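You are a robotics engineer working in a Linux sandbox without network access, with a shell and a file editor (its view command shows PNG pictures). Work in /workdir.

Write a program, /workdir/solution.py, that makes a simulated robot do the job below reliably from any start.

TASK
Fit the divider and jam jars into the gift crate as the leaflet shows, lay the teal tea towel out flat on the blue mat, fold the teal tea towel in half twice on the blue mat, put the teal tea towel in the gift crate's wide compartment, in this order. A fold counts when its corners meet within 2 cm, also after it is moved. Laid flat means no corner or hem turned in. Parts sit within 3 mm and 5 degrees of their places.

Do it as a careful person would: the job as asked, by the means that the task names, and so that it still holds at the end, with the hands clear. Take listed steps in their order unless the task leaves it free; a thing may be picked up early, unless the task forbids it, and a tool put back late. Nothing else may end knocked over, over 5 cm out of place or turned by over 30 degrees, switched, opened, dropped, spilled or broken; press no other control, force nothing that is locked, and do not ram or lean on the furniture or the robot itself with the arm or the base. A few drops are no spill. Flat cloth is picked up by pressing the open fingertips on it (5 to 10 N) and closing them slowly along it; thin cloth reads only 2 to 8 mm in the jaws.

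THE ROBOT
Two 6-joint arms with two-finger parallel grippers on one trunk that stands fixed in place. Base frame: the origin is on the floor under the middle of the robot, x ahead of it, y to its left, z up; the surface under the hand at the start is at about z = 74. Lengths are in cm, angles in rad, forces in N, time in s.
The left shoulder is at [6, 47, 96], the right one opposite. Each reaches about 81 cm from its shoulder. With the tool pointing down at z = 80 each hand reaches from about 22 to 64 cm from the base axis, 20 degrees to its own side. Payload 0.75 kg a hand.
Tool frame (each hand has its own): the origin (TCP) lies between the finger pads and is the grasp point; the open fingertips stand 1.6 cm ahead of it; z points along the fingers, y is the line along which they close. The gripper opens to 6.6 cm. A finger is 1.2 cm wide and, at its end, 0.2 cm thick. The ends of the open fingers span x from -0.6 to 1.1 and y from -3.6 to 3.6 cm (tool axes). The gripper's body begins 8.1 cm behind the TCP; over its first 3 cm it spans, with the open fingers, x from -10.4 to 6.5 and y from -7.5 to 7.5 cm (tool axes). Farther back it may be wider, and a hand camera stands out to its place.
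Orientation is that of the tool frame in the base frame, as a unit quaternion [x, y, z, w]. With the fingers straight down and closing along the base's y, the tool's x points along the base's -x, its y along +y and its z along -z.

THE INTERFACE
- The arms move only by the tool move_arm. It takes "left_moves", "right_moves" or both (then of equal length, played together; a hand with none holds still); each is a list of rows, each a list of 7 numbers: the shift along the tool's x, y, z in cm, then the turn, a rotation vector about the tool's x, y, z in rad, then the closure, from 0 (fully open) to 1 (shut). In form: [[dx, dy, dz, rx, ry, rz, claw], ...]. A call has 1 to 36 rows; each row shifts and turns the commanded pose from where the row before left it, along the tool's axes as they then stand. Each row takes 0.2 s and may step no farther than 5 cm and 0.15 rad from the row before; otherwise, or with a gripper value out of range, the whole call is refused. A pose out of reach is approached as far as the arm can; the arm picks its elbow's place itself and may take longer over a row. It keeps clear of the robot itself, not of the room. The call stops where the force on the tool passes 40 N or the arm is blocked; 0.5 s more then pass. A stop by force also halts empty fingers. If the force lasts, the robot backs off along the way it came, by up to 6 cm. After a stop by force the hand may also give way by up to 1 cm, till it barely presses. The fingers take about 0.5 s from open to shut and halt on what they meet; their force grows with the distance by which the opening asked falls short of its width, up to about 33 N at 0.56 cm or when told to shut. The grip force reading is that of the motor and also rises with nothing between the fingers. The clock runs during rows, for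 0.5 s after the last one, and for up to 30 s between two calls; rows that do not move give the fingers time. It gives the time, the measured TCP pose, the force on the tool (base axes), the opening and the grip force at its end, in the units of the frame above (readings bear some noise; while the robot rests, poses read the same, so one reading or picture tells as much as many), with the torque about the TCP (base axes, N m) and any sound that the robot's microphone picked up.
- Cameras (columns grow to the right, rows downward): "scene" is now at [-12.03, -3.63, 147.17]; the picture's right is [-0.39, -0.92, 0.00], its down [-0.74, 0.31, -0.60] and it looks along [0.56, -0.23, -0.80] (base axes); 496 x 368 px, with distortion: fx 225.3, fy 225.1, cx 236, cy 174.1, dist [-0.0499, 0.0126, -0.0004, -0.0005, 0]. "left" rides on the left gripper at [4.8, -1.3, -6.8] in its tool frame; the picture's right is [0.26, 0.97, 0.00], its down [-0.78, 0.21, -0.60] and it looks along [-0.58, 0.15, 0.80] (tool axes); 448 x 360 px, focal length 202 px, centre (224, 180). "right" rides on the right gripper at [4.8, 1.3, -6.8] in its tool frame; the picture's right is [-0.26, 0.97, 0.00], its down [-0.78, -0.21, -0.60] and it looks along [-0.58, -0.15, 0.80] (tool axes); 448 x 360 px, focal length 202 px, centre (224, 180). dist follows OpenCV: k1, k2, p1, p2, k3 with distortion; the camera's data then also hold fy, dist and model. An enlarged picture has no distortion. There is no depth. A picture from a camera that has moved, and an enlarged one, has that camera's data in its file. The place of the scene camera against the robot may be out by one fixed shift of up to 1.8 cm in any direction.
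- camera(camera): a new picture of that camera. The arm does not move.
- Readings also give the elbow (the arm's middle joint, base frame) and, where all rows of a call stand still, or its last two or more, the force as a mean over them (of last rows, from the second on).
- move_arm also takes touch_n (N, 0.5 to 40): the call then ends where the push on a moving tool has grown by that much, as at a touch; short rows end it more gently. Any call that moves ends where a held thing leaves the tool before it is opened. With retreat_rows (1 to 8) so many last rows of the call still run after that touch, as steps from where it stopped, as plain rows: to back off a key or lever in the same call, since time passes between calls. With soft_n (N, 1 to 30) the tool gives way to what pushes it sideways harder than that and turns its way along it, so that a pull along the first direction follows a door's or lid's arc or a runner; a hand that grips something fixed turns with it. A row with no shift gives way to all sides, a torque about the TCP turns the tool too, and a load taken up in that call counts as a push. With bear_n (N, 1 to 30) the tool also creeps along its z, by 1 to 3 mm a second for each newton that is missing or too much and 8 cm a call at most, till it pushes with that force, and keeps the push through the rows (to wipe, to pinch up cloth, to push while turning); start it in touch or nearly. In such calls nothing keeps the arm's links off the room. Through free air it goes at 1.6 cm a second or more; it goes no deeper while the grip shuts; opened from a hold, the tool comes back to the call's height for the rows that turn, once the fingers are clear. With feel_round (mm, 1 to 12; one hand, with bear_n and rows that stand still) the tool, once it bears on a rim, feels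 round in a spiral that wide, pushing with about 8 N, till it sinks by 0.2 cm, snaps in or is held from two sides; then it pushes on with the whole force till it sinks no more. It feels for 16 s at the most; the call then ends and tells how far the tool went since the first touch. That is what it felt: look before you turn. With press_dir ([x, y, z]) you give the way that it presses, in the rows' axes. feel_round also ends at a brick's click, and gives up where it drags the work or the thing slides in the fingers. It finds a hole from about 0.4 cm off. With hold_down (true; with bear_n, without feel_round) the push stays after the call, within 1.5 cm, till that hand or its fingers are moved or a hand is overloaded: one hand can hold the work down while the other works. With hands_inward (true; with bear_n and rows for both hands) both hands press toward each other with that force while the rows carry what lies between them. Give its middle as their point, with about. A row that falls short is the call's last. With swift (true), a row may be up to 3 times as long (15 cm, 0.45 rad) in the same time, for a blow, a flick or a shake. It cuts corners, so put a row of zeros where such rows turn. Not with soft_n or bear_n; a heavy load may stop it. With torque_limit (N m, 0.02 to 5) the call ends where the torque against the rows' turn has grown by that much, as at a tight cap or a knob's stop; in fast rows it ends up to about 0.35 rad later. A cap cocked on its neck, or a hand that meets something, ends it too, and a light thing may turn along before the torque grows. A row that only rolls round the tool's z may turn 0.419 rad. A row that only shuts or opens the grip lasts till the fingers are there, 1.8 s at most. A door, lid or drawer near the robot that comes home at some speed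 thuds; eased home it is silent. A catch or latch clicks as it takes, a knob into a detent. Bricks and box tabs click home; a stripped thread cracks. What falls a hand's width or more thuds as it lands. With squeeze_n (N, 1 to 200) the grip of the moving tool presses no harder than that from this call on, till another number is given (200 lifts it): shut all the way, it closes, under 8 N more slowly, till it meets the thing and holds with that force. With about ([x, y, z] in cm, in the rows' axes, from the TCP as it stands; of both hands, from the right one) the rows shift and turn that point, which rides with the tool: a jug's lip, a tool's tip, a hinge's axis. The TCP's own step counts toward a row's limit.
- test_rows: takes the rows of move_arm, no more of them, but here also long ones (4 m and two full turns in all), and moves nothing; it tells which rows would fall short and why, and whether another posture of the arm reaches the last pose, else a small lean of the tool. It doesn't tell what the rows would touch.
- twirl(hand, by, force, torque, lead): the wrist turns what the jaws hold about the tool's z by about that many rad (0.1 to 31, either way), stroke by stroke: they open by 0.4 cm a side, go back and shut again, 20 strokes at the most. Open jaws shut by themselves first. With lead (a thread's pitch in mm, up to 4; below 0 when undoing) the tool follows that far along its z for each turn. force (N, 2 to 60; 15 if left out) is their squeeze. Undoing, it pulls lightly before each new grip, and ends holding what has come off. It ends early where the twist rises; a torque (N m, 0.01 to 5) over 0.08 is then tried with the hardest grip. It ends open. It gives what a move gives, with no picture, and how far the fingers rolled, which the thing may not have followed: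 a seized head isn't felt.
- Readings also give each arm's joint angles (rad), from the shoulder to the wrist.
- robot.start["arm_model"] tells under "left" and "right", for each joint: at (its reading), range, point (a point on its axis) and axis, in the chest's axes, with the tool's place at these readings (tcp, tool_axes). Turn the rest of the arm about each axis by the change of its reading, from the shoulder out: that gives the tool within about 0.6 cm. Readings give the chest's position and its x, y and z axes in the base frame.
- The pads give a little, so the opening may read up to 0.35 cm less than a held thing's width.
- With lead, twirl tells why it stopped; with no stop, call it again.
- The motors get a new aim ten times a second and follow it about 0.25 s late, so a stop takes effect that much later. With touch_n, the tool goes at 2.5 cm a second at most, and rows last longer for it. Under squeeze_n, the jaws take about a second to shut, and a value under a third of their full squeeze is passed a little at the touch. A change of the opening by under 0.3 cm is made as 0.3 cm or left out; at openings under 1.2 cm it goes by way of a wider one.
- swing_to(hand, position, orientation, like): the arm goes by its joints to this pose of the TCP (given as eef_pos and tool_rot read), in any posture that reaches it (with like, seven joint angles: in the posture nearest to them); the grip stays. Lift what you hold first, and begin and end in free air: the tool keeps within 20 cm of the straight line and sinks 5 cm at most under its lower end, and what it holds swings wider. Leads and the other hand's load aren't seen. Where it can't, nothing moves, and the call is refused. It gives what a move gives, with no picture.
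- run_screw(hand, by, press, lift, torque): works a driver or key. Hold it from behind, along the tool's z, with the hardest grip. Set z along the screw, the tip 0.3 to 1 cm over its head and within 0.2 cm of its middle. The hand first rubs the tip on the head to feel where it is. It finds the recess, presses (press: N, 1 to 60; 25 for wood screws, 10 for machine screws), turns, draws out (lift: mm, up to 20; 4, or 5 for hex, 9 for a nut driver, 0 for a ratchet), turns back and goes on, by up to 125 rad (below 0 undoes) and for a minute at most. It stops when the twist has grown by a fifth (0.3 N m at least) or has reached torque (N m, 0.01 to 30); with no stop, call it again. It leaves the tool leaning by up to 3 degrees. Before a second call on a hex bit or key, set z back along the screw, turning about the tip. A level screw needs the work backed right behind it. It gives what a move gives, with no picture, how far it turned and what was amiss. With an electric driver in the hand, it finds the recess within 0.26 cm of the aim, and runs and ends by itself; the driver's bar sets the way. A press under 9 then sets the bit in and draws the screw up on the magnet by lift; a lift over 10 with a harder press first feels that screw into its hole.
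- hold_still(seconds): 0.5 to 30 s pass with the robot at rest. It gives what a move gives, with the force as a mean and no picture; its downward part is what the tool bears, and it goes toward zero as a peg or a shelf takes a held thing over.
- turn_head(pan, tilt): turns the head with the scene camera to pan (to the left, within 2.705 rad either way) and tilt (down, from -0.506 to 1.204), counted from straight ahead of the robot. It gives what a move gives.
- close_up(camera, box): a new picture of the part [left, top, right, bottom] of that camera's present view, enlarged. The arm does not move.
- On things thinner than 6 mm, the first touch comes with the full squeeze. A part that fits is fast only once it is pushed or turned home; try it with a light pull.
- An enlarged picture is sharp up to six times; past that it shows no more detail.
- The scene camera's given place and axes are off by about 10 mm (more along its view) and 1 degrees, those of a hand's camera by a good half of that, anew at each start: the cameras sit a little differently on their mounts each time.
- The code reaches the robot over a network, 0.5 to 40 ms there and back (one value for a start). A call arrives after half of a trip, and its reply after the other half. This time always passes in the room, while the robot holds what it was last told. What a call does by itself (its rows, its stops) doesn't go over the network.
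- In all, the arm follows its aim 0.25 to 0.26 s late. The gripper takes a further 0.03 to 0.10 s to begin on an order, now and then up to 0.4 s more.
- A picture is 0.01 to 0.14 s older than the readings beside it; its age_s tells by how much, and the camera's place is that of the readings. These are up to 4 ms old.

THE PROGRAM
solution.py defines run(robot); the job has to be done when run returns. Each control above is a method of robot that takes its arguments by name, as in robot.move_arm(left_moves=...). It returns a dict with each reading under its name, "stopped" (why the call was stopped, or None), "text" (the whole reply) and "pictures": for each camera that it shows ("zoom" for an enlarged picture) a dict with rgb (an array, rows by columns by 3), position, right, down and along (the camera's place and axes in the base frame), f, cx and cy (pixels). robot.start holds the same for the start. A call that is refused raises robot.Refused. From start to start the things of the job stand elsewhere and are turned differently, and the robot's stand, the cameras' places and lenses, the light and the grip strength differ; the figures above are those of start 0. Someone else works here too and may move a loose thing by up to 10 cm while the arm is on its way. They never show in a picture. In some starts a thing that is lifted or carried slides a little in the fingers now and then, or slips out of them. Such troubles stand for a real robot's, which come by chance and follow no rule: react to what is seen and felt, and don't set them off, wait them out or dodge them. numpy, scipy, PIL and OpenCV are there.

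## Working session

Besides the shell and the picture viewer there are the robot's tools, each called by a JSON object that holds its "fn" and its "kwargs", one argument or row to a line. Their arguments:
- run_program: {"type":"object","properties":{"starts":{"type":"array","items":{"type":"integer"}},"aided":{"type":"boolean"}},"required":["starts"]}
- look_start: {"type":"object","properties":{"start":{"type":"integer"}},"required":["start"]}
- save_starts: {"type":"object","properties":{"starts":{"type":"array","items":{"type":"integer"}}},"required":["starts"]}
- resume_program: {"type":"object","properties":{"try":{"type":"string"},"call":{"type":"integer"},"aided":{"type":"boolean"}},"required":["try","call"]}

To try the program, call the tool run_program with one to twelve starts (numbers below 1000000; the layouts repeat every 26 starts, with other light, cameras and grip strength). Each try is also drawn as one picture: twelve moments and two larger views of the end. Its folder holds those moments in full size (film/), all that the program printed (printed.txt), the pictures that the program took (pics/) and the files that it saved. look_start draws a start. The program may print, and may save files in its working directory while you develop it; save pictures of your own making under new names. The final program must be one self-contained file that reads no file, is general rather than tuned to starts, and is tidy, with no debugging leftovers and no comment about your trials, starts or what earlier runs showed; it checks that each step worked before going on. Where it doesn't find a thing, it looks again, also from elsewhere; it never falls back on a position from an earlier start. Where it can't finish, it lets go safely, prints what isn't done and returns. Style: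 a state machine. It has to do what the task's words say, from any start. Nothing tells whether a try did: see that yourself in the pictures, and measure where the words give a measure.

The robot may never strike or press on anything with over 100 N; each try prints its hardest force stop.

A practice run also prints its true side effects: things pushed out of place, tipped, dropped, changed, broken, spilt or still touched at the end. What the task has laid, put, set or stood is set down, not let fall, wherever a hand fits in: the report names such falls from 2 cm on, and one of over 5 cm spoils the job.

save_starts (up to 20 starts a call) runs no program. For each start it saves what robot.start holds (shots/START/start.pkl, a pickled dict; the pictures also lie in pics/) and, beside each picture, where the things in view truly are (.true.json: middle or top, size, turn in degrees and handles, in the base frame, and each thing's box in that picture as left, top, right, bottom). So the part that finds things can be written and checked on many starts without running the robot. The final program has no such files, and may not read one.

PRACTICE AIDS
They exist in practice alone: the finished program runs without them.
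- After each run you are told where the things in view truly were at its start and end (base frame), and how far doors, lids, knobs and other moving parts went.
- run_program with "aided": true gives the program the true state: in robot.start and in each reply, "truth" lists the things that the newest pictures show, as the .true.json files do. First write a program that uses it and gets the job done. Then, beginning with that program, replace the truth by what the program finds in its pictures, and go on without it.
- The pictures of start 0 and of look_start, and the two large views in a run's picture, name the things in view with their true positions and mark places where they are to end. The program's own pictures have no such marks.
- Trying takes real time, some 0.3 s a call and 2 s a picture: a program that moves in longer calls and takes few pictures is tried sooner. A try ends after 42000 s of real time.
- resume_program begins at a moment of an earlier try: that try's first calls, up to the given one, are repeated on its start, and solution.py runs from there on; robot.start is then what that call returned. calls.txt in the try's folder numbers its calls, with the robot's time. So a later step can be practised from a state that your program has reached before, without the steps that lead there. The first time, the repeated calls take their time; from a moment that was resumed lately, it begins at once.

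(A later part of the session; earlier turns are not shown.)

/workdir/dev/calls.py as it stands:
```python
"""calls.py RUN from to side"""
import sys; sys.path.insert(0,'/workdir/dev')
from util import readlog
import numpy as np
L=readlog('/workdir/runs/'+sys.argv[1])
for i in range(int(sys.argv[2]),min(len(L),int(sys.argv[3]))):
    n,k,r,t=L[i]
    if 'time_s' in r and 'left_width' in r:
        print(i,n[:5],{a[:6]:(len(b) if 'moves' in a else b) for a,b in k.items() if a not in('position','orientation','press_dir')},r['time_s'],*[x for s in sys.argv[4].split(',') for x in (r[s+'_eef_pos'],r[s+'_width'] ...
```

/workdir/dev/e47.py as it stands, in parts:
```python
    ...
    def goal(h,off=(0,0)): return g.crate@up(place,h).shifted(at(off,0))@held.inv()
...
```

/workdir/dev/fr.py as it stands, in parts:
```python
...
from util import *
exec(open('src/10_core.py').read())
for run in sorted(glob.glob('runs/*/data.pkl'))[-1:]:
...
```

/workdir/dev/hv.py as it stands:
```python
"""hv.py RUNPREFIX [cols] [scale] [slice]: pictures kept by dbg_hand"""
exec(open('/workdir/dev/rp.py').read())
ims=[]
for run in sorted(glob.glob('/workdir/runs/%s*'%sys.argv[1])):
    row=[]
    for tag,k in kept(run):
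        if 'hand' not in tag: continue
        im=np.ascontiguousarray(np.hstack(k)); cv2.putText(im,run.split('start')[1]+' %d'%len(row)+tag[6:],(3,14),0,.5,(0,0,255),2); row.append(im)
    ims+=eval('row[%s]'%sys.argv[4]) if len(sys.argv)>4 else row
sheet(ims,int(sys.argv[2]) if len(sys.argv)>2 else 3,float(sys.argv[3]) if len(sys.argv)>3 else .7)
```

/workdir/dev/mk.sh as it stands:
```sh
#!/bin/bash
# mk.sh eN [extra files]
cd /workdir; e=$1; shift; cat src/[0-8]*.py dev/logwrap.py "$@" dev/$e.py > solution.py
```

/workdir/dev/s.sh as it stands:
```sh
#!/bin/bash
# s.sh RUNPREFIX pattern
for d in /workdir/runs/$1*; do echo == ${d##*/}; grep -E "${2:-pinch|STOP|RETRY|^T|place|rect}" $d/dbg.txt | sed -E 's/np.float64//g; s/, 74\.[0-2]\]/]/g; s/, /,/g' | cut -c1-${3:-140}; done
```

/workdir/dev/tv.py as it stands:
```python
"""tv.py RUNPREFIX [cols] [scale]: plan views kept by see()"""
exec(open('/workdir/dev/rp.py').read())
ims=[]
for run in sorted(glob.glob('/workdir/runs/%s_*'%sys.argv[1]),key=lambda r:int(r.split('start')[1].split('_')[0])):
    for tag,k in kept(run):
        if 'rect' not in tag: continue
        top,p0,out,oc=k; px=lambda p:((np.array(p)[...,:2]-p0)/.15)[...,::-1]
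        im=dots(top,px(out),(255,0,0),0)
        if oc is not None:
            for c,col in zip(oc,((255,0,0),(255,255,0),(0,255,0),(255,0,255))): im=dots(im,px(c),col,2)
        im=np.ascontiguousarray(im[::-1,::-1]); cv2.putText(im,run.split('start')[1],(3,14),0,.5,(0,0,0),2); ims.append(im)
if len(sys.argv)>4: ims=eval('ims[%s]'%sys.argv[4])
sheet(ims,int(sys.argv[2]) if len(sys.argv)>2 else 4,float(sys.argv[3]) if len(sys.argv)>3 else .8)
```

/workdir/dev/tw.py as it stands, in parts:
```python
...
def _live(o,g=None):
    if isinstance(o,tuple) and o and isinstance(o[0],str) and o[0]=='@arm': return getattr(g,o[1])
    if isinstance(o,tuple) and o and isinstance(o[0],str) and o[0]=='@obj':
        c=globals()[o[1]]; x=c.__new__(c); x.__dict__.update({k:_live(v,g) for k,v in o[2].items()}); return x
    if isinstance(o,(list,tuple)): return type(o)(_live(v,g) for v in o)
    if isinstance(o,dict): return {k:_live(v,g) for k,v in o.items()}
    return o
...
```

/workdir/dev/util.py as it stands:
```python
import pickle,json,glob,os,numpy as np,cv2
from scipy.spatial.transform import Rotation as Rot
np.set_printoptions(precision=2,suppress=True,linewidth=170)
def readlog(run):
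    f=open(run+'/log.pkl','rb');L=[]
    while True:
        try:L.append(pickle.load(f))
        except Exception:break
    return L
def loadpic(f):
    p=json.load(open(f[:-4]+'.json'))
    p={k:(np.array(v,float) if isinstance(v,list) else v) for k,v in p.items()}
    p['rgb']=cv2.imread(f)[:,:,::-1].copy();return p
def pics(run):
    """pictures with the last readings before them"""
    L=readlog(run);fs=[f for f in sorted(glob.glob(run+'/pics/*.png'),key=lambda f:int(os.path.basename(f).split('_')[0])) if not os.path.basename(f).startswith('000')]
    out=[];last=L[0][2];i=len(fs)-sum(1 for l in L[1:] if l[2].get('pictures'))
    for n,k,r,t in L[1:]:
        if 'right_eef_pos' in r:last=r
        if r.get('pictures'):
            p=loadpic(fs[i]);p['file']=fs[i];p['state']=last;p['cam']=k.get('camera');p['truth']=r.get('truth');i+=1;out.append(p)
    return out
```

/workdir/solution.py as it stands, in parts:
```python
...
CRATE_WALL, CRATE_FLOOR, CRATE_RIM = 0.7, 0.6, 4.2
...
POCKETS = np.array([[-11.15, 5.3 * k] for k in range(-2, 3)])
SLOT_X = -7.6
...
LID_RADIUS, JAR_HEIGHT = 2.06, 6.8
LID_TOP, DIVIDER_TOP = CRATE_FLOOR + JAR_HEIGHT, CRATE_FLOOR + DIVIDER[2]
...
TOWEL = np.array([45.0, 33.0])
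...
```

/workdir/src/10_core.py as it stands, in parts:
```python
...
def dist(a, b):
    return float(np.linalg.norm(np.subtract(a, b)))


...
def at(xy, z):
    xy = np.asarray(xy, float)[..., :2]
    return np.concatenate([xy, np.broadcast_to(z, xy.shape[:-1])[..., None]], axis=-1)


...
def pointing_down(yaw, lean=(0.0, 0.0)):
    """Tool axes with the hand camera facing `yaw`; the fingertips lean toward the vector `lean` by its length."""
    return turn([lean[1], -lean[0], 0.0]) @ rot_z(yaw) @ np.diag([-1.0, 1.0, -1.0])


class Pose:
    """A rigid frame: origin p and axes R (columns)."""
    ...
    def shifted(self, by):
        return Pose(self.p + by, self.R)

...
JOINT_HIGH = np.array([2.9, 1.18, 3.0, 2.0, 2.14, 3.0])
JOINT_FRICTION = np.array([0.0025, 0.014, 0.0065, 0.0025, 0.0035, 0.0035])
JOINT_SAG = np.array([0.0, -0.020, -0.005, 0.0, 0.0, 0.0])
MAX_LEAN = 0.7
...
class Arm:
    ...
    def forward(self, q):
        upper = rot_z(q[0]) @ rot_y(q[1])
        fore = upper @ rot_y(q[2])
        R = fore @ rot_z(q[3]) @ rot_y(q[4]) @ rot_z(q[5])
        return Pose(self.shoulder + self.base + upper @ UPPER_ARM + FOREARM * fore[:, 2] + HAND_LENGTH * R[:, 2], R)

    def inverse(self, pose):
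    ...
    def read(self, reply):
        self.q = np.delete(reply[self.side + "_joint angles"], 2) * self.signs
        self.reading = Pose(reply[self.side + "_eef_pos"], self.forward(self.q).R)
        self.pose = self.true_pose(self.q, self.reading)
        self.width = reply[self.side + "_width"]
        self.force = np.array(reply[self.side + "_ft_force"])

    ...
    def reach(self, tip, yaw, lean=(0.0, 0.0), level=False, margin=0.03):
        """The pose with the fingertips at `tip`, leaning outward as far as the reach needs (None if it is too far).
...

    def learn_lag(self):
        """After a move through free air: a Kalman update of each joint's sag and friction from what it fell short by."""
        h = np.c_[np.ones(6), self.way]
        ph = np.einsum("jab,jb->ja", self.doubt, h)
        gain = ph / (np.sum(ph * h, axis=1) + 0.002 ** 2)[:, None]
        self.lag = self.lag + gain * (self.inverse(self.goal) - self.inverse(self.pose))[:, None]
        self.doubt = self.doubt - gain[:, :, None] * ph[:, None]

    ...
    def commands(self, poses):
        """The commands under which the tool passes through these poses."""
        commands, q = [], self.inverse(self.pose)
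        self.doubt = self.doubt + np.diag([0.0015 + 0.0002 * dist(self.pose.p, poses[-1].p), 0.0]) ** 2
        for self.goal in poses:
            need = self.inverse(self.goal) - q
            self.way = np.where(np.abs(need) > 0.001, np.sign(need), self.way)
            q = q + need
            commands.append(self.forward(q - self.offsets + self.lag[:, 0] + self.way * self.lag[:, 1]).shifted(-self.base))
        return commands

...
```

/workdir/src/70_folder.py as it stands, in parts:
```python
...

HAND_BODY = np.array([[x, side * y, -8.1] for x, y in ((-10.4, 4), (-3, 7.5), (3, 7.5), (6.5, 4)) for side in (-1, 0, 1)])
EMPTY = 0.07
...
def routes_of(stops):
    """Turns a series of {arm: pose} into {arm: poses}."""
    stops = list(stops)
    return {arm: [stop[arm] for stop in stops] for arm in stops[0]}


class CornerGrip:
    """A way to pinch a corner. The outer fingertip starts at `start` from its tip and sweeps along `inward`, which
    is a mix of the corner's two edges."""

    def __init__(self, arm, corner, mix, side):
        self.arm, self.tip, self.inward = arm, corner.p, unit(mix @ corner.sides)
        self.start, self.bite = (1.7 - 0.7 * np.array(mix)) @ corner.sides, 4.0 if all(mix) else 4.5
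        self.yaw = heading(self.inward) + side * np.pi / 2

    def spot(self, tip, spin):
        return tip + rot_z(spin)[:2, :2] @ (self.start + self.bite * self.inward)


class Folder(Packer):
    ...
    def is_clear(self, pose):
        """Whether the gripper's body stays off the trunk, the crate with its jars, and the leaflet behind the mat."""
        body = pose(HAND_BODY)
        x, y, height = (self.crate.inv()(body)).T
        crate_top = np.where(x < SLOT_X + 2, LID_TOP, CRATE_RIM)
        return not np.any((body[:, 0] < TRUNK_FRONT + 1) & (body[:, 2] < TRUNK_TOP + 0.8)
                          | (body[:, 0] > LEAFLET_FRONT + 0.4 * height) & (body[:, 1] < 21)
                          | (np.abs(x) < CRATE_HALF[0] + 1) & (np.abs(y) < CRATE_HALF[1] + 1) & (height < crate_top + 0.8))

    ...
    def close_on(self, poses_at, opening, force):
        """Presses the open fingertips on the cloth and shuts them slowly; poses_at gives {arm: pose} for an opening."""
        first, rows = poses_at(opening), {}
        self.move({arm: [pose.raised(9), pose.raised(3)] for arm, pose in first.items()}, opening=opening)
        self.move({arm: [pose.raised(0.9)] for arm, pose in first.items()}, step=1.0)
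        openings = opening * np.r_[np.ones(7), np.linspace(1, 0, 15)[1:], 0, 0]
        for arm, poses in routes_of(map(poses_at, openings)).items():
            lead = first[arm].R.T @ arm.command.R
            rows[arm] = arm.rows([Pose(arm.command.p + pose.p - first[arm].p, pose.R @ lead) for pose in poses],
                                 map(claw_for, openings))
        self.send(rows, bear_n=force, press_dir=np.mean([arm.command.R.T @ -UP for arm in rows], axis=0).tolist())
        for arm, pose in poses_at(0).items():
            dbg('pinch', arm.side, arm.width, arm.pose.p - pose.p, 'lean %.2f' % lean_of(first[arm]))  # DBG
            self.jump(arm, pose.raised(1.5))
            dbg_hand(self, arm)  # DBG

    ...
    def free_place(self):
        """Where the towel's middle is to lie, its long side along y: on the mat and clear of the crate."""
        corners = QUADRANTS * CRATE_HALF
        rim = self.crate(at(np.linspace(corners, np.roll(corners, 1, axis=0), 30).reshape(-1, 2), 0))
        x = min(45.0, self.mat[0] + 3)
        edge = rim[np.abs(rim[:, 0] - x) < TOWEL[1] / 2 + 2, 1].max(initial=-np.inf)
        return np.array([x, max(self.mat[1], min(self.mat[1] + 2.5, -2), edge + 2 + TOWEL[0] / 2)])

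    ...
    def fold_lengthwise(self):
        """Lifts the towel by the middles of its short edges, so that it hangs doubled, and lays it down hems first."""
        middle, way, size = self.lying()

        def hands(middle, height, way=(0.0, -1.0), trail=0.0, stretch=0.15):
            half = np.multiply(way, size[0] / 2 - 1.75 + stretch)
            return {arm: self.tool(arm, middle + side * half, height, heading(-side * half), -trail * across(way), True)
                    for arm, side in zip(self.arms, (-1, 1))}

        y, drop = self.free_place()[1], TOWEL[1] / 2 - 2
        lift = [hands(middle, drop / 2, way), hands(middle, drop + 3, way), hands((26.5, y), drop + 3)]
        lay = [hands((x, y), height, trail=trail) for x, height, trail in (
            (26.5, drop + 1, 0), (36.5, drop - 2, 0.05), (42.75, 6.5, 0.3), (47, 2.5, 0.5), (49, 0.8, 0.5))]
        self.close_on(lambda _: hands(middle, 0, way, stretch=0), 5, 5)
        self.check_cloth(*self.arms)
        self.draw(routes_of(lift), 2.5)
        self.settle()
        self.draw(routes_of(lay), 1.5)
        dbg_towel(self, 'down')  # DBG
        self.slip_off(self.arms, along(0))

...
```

```bash
cd /workdir && python3 - <<'EOF'
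p='src/10_core.py'; s=open(p).read()
s=s.replace("JOINT_FRICTION = np.array([0.0025, 0.014, 0.0065, 0.0025, 0.0035, 0.0035])","JOINT_FRICTION = np.array([0.0025, 0.019, 0.007, 0.0025, 0.004, 0.0035])")
s=s.replace("JOINT_SAG = np.array([0.0, -0.020, -0.005,","JOINT_SAG = np.array([0.0, -0.025, -0.005,")
s=s.replace('''    def learn_lag(self):''','''    def loads(self):
        """The factors on each joint's sag and friction at the goal; the shoulder's grow with the reach."""
        factors = np.c_[np.ones(6), self.way]
        extension = dist(self.goal([0, 0, -12])[:2], self.shoulder[:2]) / 50
        factors[1] *= [extension, 0.3 + 0.7 * extension]
        return factors

    def learn_lag(self):''')
s=s.replace("        h = np.c_[np.ones(6), self.way]\n        ph","        h = self.loads()\n        ph")
s=s.replace("self.forward(q - self.offsets + self.lag[:, 0] + self.way * self.lag[:, 1]).shifted(-self.base))","self.forward(q - self.offsets + np.sum(self.lag * self.loads(), axis=1)).shifted(-self.base))")
open(p,'w').write(s)
p='src/70_folder.py'; s=open(p).read()
s=s.replace('''HAND_BODY = np.array([[x, side * y, -8.1] for x, y in ((-10.4, 4), (-3, 7.5), (3, 7.5), (6.5, 4)) for side in (-1, 0, 1)])''',
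'''HAND_BODY = np.array([[x, side * y, z] for side in (-1, -0.5, 0, 0.5, 1) for x, y, z in (
    (-10.4, 4, -8.1), (-7, 4, -8.1), (-3, 7.5, -8.1), (3, 7.5, -8.1), (6.5, 2.5, -8.1), (5.5, 2.5, -6.0))])''')
s=s.replace('''        crate_top = np.where(x < SLOT_X + 2, LID_TOP, CRATE_RIM)
''','''        crate_top = np.select([np.abs(x - POCKETS[0, 0]) < LID_RADIUS + 1, np.abs(x - SLOT_X) < 2],
                              [LID_TOP, DIVIDER_TOP], CRATE_RIM)
''')
s=s.replace('''        openings = opening * np.r_[np.ones(7), np.linspace(1, 0, 15)[1:], 0, 0]
        for arm, poses in routes_of(map(poses_at, openings)).items():''','''        openings = np.r_[np.full(6, opening), np.linspace(opening, 0.6, 13), 0]
        for arm, poses in routes_of(map(poses_at, np.maximum(openings, 0.6))).items():''')
s=s.replace('''        y, drop = self.free_place()[1], TOWEL[1] / 2 - 2
        lift = [hands(middle, drop / 2, way), hands(middle, drop + 3, way), hands((26.5, y), drop + 3)]
        lay = [hands((x, y), height, trail=trail) for x, height, trail in (
            (26.5, drop + 1, 0), (36.5, drop - 2, 0.05), (42.75, 6.5, 0.3), (47, 2.5, 0.5), (49, 0.8, 0.5))]
''','''        def lay_at(y):
            return [hands((x, y), height, trail=trail) for x, height, trail in (
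                (26.5, 17.5, 0), (26.5, 15.5, 0), (36.5, 12.5, 0.05), (42.75, 6.5, 0.3), (47, 2.5, 0.5), (49, 0.8, 0.5))]

        hang, *lay = first_that_works(lay_at, self.free_place()[1] + np.arange(6))
        lift = [hands(middle, 7, way), hands(middle, 17.5, way), hang]
''')
s=s.replace('''class CornerGrip:''','''def first_that_works(plan, options):
    for option in options[:-1]:
        try:
            return plan(option)
        except Retry:
            pass
    return plan(options[-1])


class CornerGrip:''')
open(p,'w').write(s)
EOF
bash dev/mk.sh e56 dev/tw.py; python3 -m py_compile solution.py
```

```text
(no output)
```

{"fn": "run_program", "kwargs": {
  "starts": [6,9,16,10],
  "aided": true
}}

```text
start 6: the program ran to its end; ended at 225 s after 129 calls; force stops 1, the hardest at 40 N; side effects: none; picture: runs/106_start6/film.png
truly, at the start (base frame, cm): crate divider middle [43.1, -50.1, 77.0], turned 58.0 degrees; strawberry jam jar middle [45.6, -37.7, 78.0], turned 58.0 degrees; quince jam jar middle [38.5, -40.9, 78.0], turned 58.0 degrees; gooseberry jam jar middle [53.2, -42.6, 78.0], turned 58.0 degrees; rhubarb jam jar middle [53.3, -50.4, 78.0], turned 58.0 degrees; blackberry jam jar middle [45.9, -45.6, 78.0], turned 58.0 degrees; teal tea towel middle [46.9, 21.2, 75.5], its own corners [[56.6, 5.7, 74.1], [67.7, 18.8, 74.1], [27.4, 21.1, 74.1], [35.4, 11.0, 74.1]], 37% lying open; blue mat top [45.0, -7.0, 74.0], turned -90.0 degrees; gift crate's wide compartment top [46.3, -45.0, 74.6], turned 58.0 degrees; gift crate middle [44.4, -48.0, 76.1], turned 58.0 degrees
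truly, at the end (base frame, cm): crate divider middle [43.1, -50.1, 77.0], turned 58.0 degrees; strawberry jam jar middle [45.6, -37.7, 78.0], turned 58.0 degrees; quince jam jar middle [38.5, -40.9, 78.0], turned 58.0 degrees; gooseberry jam jar middle [53.2, -42.6, 78.0], turned 58.0 degrees; rhubarb jam jar middle [53.3, -50.4, 78.0], turned 58.0 degrees; blackberry jam jar middle [45.9, -45.6, 78.0], turned 58.0 degrees; teal tea towel middle [41.7, 4.3, 74.3], its own corners [[34.3, -6.4, 74.6], [34.1, -6.7, 74.4], [33.7, -6.5, 74.3], [33.9, -6.5, 74.1]], 27% lying open; blue mat top [45.0, -7.0, 74.0], turned -90.0 degrees; gift crate's wide compartment top [46.3, -45.0, 74.6], turned 58.0 degrees; gift crate middle [44.4, -48.0, 76.1], turned 58.0 degrees; jam gift leaflet middle [79.8, -8.6, 87.3], turned -94.0 degrees

start 9: the program ran to its end; ended at 152 s after 89 calls; force stops 0; side effects: none; picture: runs/106_start9/film.png
truly, at the start (base frame, cm): crate divider middle [49.2, -46.9, 77.0], turned 24.0 degrees; strawberry jam jar middle [58.2, -38.0, 78.0], turned 24.0 degrees; quince jam jar middle [50.5, -36.7, 78.0], turned 24.0 degrees; gooseberry jam jar middle [61.8, -46.2, 78.0], turned 24.0 degrees; rhubarb jam jar middle [57.6, -52.8, 78.0], turned 24.0 degrees; blackberry jam jar middle [54.1, -44.8, 78.0], turned 24.0 degrees; teal tea towel middle [41.4, 19.9, 75.4], its own corners [[53.7, 6.3, 74.1], [62.3, 21.1, 74.1], [22.2, 16.3, 74.1], [31.5, 7.5, 74.1]], 37% lying open; blue mat top [45.0, -7.0, 74.0], turned -90.0 degrees; gift crate's wide compartment top [54.8, -44.5, 74.6], turned 24.0 degrees; gift crate middle [51.5, -45.9, 76.1], turned 24.0 degrees
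truly, at the end (base frame, cm): crate divider middle [49.2, -46.9, 77.0], turned 24.0 degrees; strawberry jam jar middle [58.2, -38.0, 78.0], turned 24.0 degrees; quince jam jar middle [50.5, -36.7, 78.0], turned 24.0 degrees; gooseberry jam jar middle [61.8, -46.2, 78.0], turned 24.0 degrees; rhubarb jam jar middle [57.6, -52.8, 78.0], turned 24.0 degrees; blackberry jam jar middle [54.1, -44.8, 78.0], turned 24.0 degrees; teal tea towel middle [45.5, -3.0, 74.1], its own corners [[62.6, 19.7, 74.1], [29.2, 19.8, 74.1], [29.2, -25.4, 74.1], [61.5, -25.5, 74.1]], 98% lying open; blue mat top [45.0, -7.0, 74.0], turned -90.0 degrees; gift crate's wide compartment top [54.8, -44.5, 74.6], turned 24.0 degrees; gift crate middle [51.5, -45.9, 76.1], turned 24.0 degrees
RETRY the towel is out of reach

start 16: the program ran to its end; ended at 161 s after 89 calls; force stops 0; side effects: none; picture: runs/106_start16/film.png
truly, at the start (base frame, cm): crate divider middle [47.0, -41.7, 77.0], turned -99.0 degrees; strawberry jam jar middle [49.7, -54.1, 78.0], turned -99.0 degrees; quince jam jar middle [54.9, -48.3, 78.0], turned -99.0 degrees; gooseberry jam jar middle [40.8, -52.7, 78.0], turned -99.0 degrees; rhubarb jam jar middle [37.5, -45.7, 78.0], turned -99.0 degrees; blackberry jam jar middle [46.2, -47.0, 78.0], turned -99.0 degrees; teal tea towel middle [42.2, 23.7, 75.5], its own corners [[54.1, 9.9, 74.1], [63.2, 24.4, 74.1], [23.0, 20.7, 74.1], [32.5, 12.0, 74.1]], 37% lying open; blue mat top [40.0, -2.0, 74.0], turned -90.0 degrees; gift crate's wide compartment top [46.1, -47.7, 74.6], turned -99.0 degrees; gift crate middle [46.6, -44.2, 76.1], turned -99.0 degrees
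truly, at the end (base frame, cm): crate divider middle [47.0, -41.7, 77.0], turned -99.0 degrees; strawberry jam jar middle [49.7, -54.1, 78.0], turned -99.0 degrees; quince jam jar middle [54.9, -48.3, 78.0], turned -99.0 degrees; gooseberry jam jar middle [40.8, -52.7, 78.0], turned -99.0 degrees; rhubarb jam jar middle [37.5, -45.7, 78.0], turned -99.0 degrees; blackberry jam jar middle [46.2, -47.0, 78.0], turned -99.0 degrees; teal tea towel middle [41.8, -2.3, 74.3], its own corners [[58.1, 20.4, 74.1], [24.7, 19.8, 74.1], [27.0, -25.4, 74.1], [55.9, -23.4, 74.1]], 91% lying open; blue mat top [40.0, -2.0, 74.0], turned -90.0 degrees; gift crate's wide compartment top [46.1, -47.7, 74.6], turned -99.0 degrees; gift crate middle [46.6, -44.2, 76.1], turned -99.0 degrees
RETRY the towel is out of reach

start 10: the program ran to its end; ended at 240 s after 129 calls; force stops 0; side effects: none; picture: runs/106_start10/film.png
truly, at the start (base frame, cm): crate divider middle [47.2, -48.4, 77.0], turned 140.0 degrees; strawberry jam jar middle [35.3, -44.3, 78.0], turned 140.0 degrees; quince jam jar middle [37.5, -51.7, 78.0], turned 140.0 degrees; gooseberry jam jar middle [41.1, -37.4, 78.0], turned 140.0 degrees; rhubarb jam jar middle [48.8, -38.3, 78.0], turned 140.0 degrees; blackberry jam jar middle [43.2, -45.0, 78.0], turned 140.0 degrees; teal tea towel middle [44.0, 22.9, 75.5], its own corners [[47.5, 5.0, 74.1], [62.6, 13.2, 74.1], [25.8, 29.9, 74.1], [29.7, 17.5, 74.1]], 37% lying open; blue mat top [45.0, -7.0, 74.0], turned -90.0 degrees; gift crate's wide compartment top [42.6, -44.5, 74.6], turned 140.0 degrees; gift crate middle [45.3, -46.8, 76.1], turned 140.0 degrees
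truly, at the end (base frame, cm): crate divider middle [47.2, -48.4, 77.0], turned 140.0 degrees; strawberry jam jar middle [35.3, -44.3, 78.0], turned 140.0 degrees; quince jam jar middle [37.5, -51.7, 78.0], turned 140.0 degrees; gooseberry jam jar middle [41.1, -37.4, 78.0], turned 140.0 degrees; rhubarb jam jar middle [48.8, -38.3, 78.0], turned 140.0 degrees; blackberry jam jar middle [43.2, -45.0, 78.0], turned 140.0 degrees; teal tea towel middle [41.4, 4.8, 74.3], its own corners [[34.0, -5.4, 74.9], [33.9, -6.2, 74.8], [33.3, -5.6, 74.3], [33.7, -5.6, 74.1]], 26% lying open; blue mat top [45.0, -7.0, 74.0], turned -90.0 degrees; gift crate's wide compartment top [42.6, -44.5, 74.6], turned 140.0 degrees; gift crate middle [45.3, -46.8, 76.1], turned 140.0 degrees
```

```bash
cd /workdir && bash dev/s.sh 106 '^T.*(flat|strip|packet|dragged|down)|pinch|crept|RETRY|STOP' 190
```

```text
== 106_start10
pinch left 0.27 [ 0.26 -1.06  0.15] lean 0.01
pinch right 0.27 [ 0.93 -0.34  0.05] lean 0.14
pinch left 0.27 [-0.69 -0.71  0.18] lean 0.30
T 89 flat w 6.0 6.0 top 75.7 open 0.98 [[61.8,21.1,74.3],[28.6,17.9],[32.8,-26.7],[64.1,-24.3]] gaps []
pinch left 0.51 [ 0.11 -0.11  0.19] lean 0.00
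pinch right 0.42 [0.24 0.18 0.22] lean 0.00
T 103 down w 0.24 0.24 top 76.9 open 0.49 [[34.0,20.8],[33.8,20.6],[34.2,-24.3],[34.7,-24.3]] gaps [0.3,0.5]
T 108 strip w 2.52 2.52 top 75.6 open 0.5 [[34.0,20.8],[33.8,20.6],[34.3,-24.3],[34.8,-24.3]] gaps [0.3,0.5]
pinch left 0.81 [0.27 0.72 0.27] lean 0.07
T 116 dragged w 0.24 2.52 top 76.1 open 0.5 [[34.5,38.6,75.6],[34.2,38.6,75.5],[33.4,-6.5],[33.8,-6.5]] gaps [0.3,0.4]
  crept [0.01 0.5 ] [32.74 -6.19]
  crept [-0.   -0.05] [32.74 -6.24]
T 122 down w 0.21 2.52 top 76.6 open 0.26 [[34.6,-5.0,74.9],[34.4,-6.0,75.9],[33.4,-6.1,74.3],[33.8,-6.1]] gaps [1.4,0.4,1.6,1.9,1.7,1.9]
T 129 packet w 2.52 2.52 top 75.7 open 0.26 [[34.0,-5.4,74.9],[33.9,-6.2,74.8],[33.3,-5.6,74.3],[33.7,-5.6]] gaps [0.8,0.4,0.9,1.0,0.9,0.9]
== 106_start16
pinch left 0.26 [ 0.49 -1.05  0.18] lean 0.01
pinch right 0.28 [ 1.11 -0.36  0.1 ] lean 0.12
pinch left 0.29 [-0.19 -0.6   0.18] lean 0.26
T 89 flat w 5.95 6.03 top 77.2 open 0.91 [[58.1,20.4],[24.7,19.8],[27.0,-25.4],[55.9,-23.4]] gaps []
RETRY the towel is out of reach
== 106_start6
pinch left 0.23 [ 0.47 -1.18  0.15] lean 0.01
pinch right 0.26 [ 1.22 -0.43  0.09] lean 0.10
pinch left 0.26 [-0.46 -0.85  0.06] lean 0.44
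T 89 flat w 6.04 5.97 top 74.6 open 1.0 [[63.0,18.8],[30.0,19.3],[29.0,-25.7],[62.3,-26.5]] gaps []
pinch left 0.26 [ 0.72 -0.68  0.16] lean 0.00
pinch right 0.26 [0.14 0.1  0.07] lean 0.00
T 103 down w 0.23 0.26 top 77.2 open 0.49 [[34.6,19.1],[34.2,19.0],[34.7,-26.0],[35.0,-25.9]] gaps [0.4,0.3]
T 108 strip w 2.48 2.51 top 75.7 open 0.5 [[34.6,19.1],[34.3,19.1],[34.6,-25.9,74.3],[35.0,-25.8]] gaps [0.3,0.5]
pinch left 0.82 [-0.17  0.58  0.17] lean 0.07
T 116 dragged w 0.23 2.51 top 76.2 open 0.5 [[35.0,38.3,76.0],[34.4,38.3,76.1],[33.8,-6.5,74.3],[34.0,-6.5]] gaps [0.6,0.3]
  crept [0.  0.3] [33.04 -6.42]
  crept [0. 0.] [33.04 -6.42]
T 122 down w 0.23 2.51 top 76.7 open 0.26 [[35.1,-5.8,75.8],[34.6,-6.3,75.6],[33.9,-6.4,74.3],[34.1,-6.3]] gaps [0.7,0.3,2.0,1.5,2.0,1.6]
STOP stopped in row 3 (left hand): the force on the tool passed its limit at 40 N (the readings are from after the  [2.48,2.51]
T 129 packet w 2.48 2.51 top 75.8 open 0.27 [[34.3,-6.4,74.6],[34.1,-6.7,74.4],[33.7,-6.5,74.3],[33.9,-6.5]] gaps [0.4,0.3,0.6,0.5,0.7,0.4]
== 106_start9
pinch left 0.24 [ 0.55 -1.31  0.17] lean 0.01
pinch right 0.24 [ 1.17 -0.28  0.11] lean 0.10
pinch left 0.28 [-0.6  -1.01  0.05] lean 0.30
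T 89 flat w 5.98 6.02 top 75.2 open 0.98 [[62.6,19.7],[29.2,19.8],[29.2,-25.4],[61.5,-25.5]] gaps []
RETRY the towel is out of reach
```

```bash
cd /workdir && python3 dev/calls.py 106_start6 114 128 left; cat > tmp/v5.py <<'EOF'
exec(open('/workdir/dev/rp.py').read())
import pickle as _pk,traceback
def dbg(*a,**k): pass
exec(open('/workdir/dev/tw.py').read())
def load(run,tag):
    s,extra=_pk.load(open(f'/workdir/runs/{run}/snap_{tag}.pkl','rb')); g=_live(s); g.arms=(g.left,g.right); return g
if __name__=='__main__':
  for run in('106_start9','106_start16'):
    g=load(run,'see89'); print(g.crate.p,g.crate.yaw,g.free_place())
    for x,h,tr in ((45,0,0),(45,17.5,0),(26.5, 17.5, 0), (36.5, 12.5, 0.05), (42.75, 6.5, 0.3), (47, 2.5, 0.5), (49, 0.8, 0.5)):
        for arm,y,yaw in((g.left,g.free_place()[1]+21,-np.pi/2),(g.right,g.free_place()[1]-21,np.pi/2)):
            P=arm.reach(at((x,y),74.1+h),yaw,np.array([-tr,0]),True,.08 if h<1 else .03)
            R=pointing_down(yaw,(-tr,0)); Q=Pose(at((x,y),74.1+h)-1.5*R[:,2],R)
            print(arm.side,x,h,P is not None,P and g.is_clear(P),arm.inverse(Q)-arm.offsets)
EOF
python3 tmp/v5.py; python3 dev/tv.py 106 4 0.9 2::
```

```text
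115 move_ {'left_m': 9} 210.3 [40.52, 37.3, 77.16] 0.23 26.1 [9.5, -4.1, -7.6]  
117 move_ {'left_m': 32} 217.4 [39.2, -2.93, 80.54] 0.23 25.8 [-10.5, 18.5, 2.5]  
119 move_ {'left_m': 2} 218.3 [39.3, -3.9, 81.02] 0.23 26.0 [-7.5, 13.4, 3.1]  
121 move_ {'left_m': 4} 219.7 [39.35, -4.74, 77.62] 0.23 26.0 [-11.0, 20.1, 7.5]  
125 move_ {'left_m': 5} 221.3 [39.04, -3.98, 76.34] 2.41 0.1 [11.4, -22.0, 0.8]  
126 move_ {'left_m': 11} 224.0 [38.77, -7.97, 83.99] 2.48 0.1 [-10.7, 21.1, 0.2]  
127 move_ {'left_m': 23, 'right_': 23} 225.0 [38.48, -7.55, 83.07] 2.48 0.2 [-12.9, 24.8, -0.2] stopped in row 3 (left hand): the force on the too stopped in row 3 (left hand): the force on the tool passed its limit at 40 N (the readings are from after the stop); the
[ 51.26 -45.9   73.97] 0.41746300340494813 [45.   -2.44]
left 45 0 True True [-0.65  0.74  1.5   0.03  0.88  0.88]
right 45 0 True True [ 0.55  0.68  1.62 -0.01  0.85 -1.07]
left 45 17.5 True True [-0.65  0.47  1.33  0.03  1.31  0.88]
right 45 17.5 True True [ 0.55  0.39  1.46 -0.01  1.3  -1.07]
left 26.5 17.5 True True [-0.97  0.06  1.94  0.03  1.11  0.56]
right 26.5 17.5 True True [ 0.85 -0.05  2.07 -0.01  1.12 -0.76]
left 36.5 12.5 True True [-0.75  0.35  1.71 -0.01  1.09  0.79]
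right 36.5 12.5 True True [ 0.64  0.27  1.83  0.02  1.08 -0.99]
left 42.75 6.5 True True [-0.6   0.73  1.29 -0.14  1.35  0.98]
right 42.75 6.5 True True [ 0.5   0.67  1.42  0.13  1.33 -1.17]
left 47 2.5 True True [-0.52  1.12  0.73 -0.21  1.71  1.02]
right 47 2.5 True True [ 0.43  1.03  0.91  0.19  1.67 -1.21]
left 49 0.8 True True [-0.5   1.31  0.41 -0.21  1.84  1.  ]
right 49 0.8 True False [ 0.42  1.16  0.71  0.19  1.74 -1.21]
[ 45.61 -44.33  73.96] -1.7203476372984987 [42.01 -2.  ]
left 45 0 True True [-0.63  0.74  1.51  0.04  0.85  0.97]
right 45 0 True True [ 0.56  0.68  1.61 -0.03  0.81 -0.95]
left 45 17.5 True True [-0.63  0.47  1.34  0.04  1.29  0.97]
right 45 17.5 True True [ 0.56  0.4   1.44 -0.03  1.26 -0.95]
left 26.5 17.5 True True [-0.95  0.06  1.95  0.04  1.09  0.65]
right 26.5 17.5 True True [ 0.87 -0.04  2.05 -0.03  1.08 -0.64]
left 36.5 12.5 True True [-0.74  0.35  1.72  0.    1.07  0.88]
right 36.5 12.5 True True [ 0.66  0.28  1.81  0.01  1.05 -0.87]
left 42.75 6.5 True True [-0.59  0.73  1.3  -0.13  1.32  1.07]
right 42.75 6.5 True True [ 0.52  0.67  1.4   0.12  1.29 -1.05]
left 47 2.5 True True [-0.51  1.12  0.73 -0.2   1.69  1.11]
right 47 2.5 True True [ 0.45  1.04  0.89  0.18  1.63 -1.09]
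left 49 0.8 True True [-0.49  1.31  0.41 -0.2   1.82  1.09]
right 49 0.8 True False [ 0.43  1.17  0.69  0.17  1.71 -1.09]
```

View /workdir/tmp/m.png

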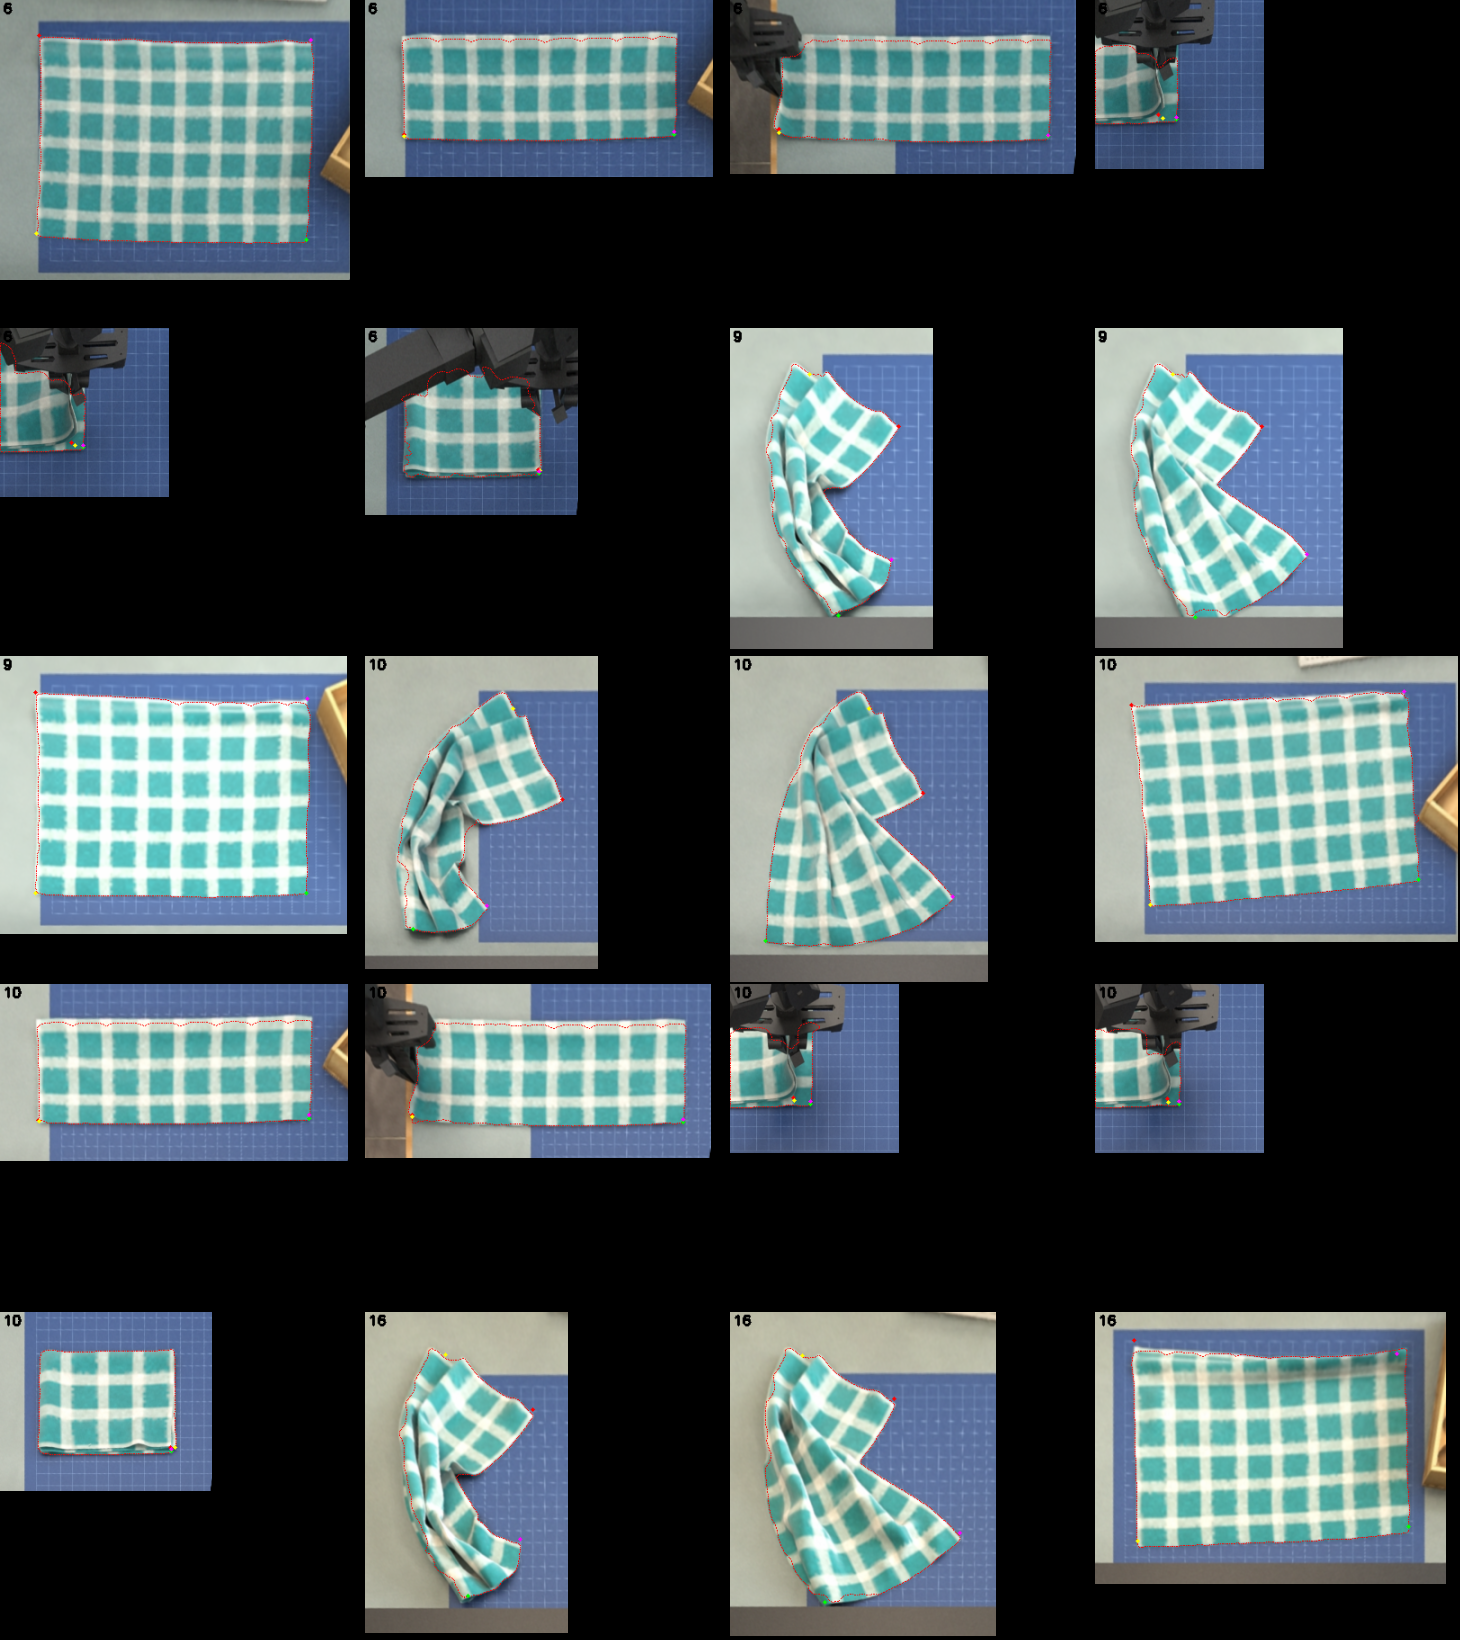

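```bash
cd /workdir && for r in 105_start16 106_start16 105_start10 106_start10 105_start6 106_start6; do echo $r; python3 dev/calls.py $r 65 81 left,right | grep -E '^(65|71|78|80) '; done; python3 dev/hv.py '10[56]_start1[06]' 4 0.6 '1:2]+row[4:5]+row[2:3]+row[5:6'
```

```text
105_start16
65 move_ {'right_': 23, 'bear_n': 5} 111.6 [30.25, 58.61, 105.12] 5.51 0.1 [-9.7, -4.8, -8.4] [31.55, 4.62, 76.06] 0.25 23.7 [-7.0, -19.0, 9.8]  
71 move_ {'left_m': 23, 'bear_n': 5} 122.9 [57.23, 13.18, 76.15] 0.25 23.8 [-9.3, 2.1, 10.9] [30.13, 4.65, 76.1] 0.25 23.5 [3.2, 6.8, -7.2]  
78 move_ {'right_': 35, 'left_m': 35} 138.5 [52.15, 19.47, 75.95] 0.23 23.8 [19.4, -15.5, -3.6] [52.01, -21.38, 76.15] 0.25 24.6 [18.1, 14.3, -4.3]  
80 move_ {'right_': 17, 'left_m': 17, 'bear_n': 6} 142.4 [56.32, 19.65, 75.8] 6.05 0.6 [-21.5, 10.5, 10.2] [56.12, -21.83, 75.84] 6.0 0.8 [-19.8, -7.9, 10.8]  
106_start16
65 move_ {'right_': 20, 'bear_n': 5} 119.1 [30.32, 58.7, 105.0] 5.46 0.0 [-8.5, -4.7, -8.3] [32.17, 4.72, 76.12] 0.28 6.1 [-2.6, -9.9, 11.2]  
71 move_ {'left_m': 20, 'bear_n': 5} 134.6 [57.22, 13.14, 76.14] 0.29 4.2 [-8.1, 2.0, 10.3] [30.5, 4.98, 76.31] 0.28 6.3 [-0.2, -1.9, -8.2]  
78 move_ {'right_': 35, 'left_m': 35} 150.3 [52.27, 19.49, 75.98] 0.24 4.0 [18.4, -12.3, -4.4] [52.45, -21.44, 77.09] 0.28 5.9 [17.4, 9.4, -2.2]  
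80 move_ {'right_': 17, 'left_m': 17, 'bear_n': 6} 154.2 [56.3, 18.9, 75.85] 6.0 0.3 [-21.5, 10.6, 9.6] [56.46, -21.28, 75.91] 6.07 0.5 [-15.4, -6.8, 11.3]  
105_start10
65 move_ {'right_': 23, 'bear_n': 5} 111.0 [29.67, 58.19, 105.32] 5.46 0.0 [-9.4, -4.4, -7.2] [29.44, 5.54, 75.77] 0.24 33.3 [-4.2, -18.0, 9.9]  
71 move_ {'left_m': 23, 'bear_n': 5} 122.3 [52.5, 7.27, 75.75] 0.24 33.2 [-15.7, 10.0, 10.7] [28.5, 5.48, 76.16] 0.24 32.9 [7.2, 16.7, -8.3]  
78 move_ {'right_': 36, 'left_m': 36} 138.9 [54.44, 20.12, 75.67] 0.21 33.5 [-2.6, -0.8, 8.3] [54.58, -22.03, 75.92] 0.24 33.3 [1.5, 3.2, 4.0]  
80 move_ {'right_': 17, 'left_m': 17, 'bear_n': 6} 142.9 [57.47, 20.25, 75.67] 5.91 0.0 [-23.5, 9.0, 10.4] [57.8, -22.34, 75.75] 5.91 0.0 [-19.2, -5.9, 10.7]  
106_start10
65 move_ {'right_': 20, 'bear_n': 5} 119.4 [29.73, 58.3, 105.25] 5.55 0.0 [-8.2, -4.3, -8.3] [30.22, 5.31, 75.77] 0.27 6.1 [-3.5, -14.4, 10.4]  
71 move_ {'left_m': 20, 'bear_n': 5} 135.1 [51.51, 7.5, 75.75] 0.27 7.6 [-16.1, 10.8, 9.9] [28.83, 5.64, 76.51] 0.27 6.8 [0.6, 1.1, -7.9]  
78 move_ {'right_': 36, 'left_m': 36} 152.0 [54.22, 19.81, 75.82] 0.27 7.8 [-4.0, -1.1, 3.6] [54.52, -21.75, 76.28] 0.27 6.5 [1.6, 3.3, 4.7]  
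80 move_ {'right_': 17, 'left_m': 17, 'bear_n': 6} 156.0 [57.58, 20.12, 75.66] 5.97 0.1 [-15.1, 5.1, 11.2] [57.92, -22.06, 75.82] 5.97 0.0 [-21.6, -7.7, 9.9]  
105_start6
65 move_ {'right_': 23, 'bear_n': 5} 110.5 [30.24, 58.2, 105.4] 5.51 0.1 [-8.5, -4.8, -7.0] [35.51, 2.39, 75.94] 0.23 26.2 [-8.0, -18.0, 9.8]  
71 move_ {'left_m': 23, 'bear_n': 5} 121.8 [60.39, 9.04, 76.35] 0.23 26.3 [-18.4, 10.6, 9.5] [34.3, 2.57, 75.91] 0.23 26.3 [9.7, 16.0, -5.8]  
78 move_ {'right_': 36, 'left_m': 36} 138.5 [55.49, 18.64, 76.3] 0.23 25.8 [-13.5, 5.0, 11.2] [54.82, -23.19, 75.96] 0.23 25.7 [-1.0, 2.6, 5.1]  
80 move_ {'right_': 17, 'left_m': 17, 'bear_n': 6} 142.4 [58.65, 18.84, 75.81] 5.97 0.1 [-23.5, 9.1, 10.5] [58.03, -23.65, 75.86] 6.01 0.1 [-15.3, -4.9, 10.9]  
106_start6
65 move_ {'right_': 20, 'bear_n': 5} 114.0 [30.18, 58.25, 105.48] 5.48 0.1 [-9.3, -5.2, -8.2] [35.65, 1.96, 75.89] 0.26 9.6 [-6.0, -15.2, 10.5]  
71 move_ {'left_m': 20, 'bear_n': 5} 129.6 [59.85, 9.12, 76.35] 0.26 7.4 [-14.5, 7.5, 10.1] [33.96, 2.11, 76.14] 0.26 10.4 [10.8, 18.9, -7.8]  
78 move_ {'right_': 36, 'left_m': 36} 146.0 [55.18, 18.65, 76.15] 0.26 6.3 [-17.5, 7.0, 5.4] [54.73, -23.43, 75.91] 0.26 10.6 [4.7, 2.1, 4.6]  
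80 move_ {'right_': 17, 'left_m': 17, 'bear_n': 6} 149.9 [58.79, 18.26, 75.83] 5.97 0.0 [-24.2, 10.1, 10.6] [58.12, -23.6, 75.73] 5.91 0.1 [-21.3, -7.1, 10.1]  
```

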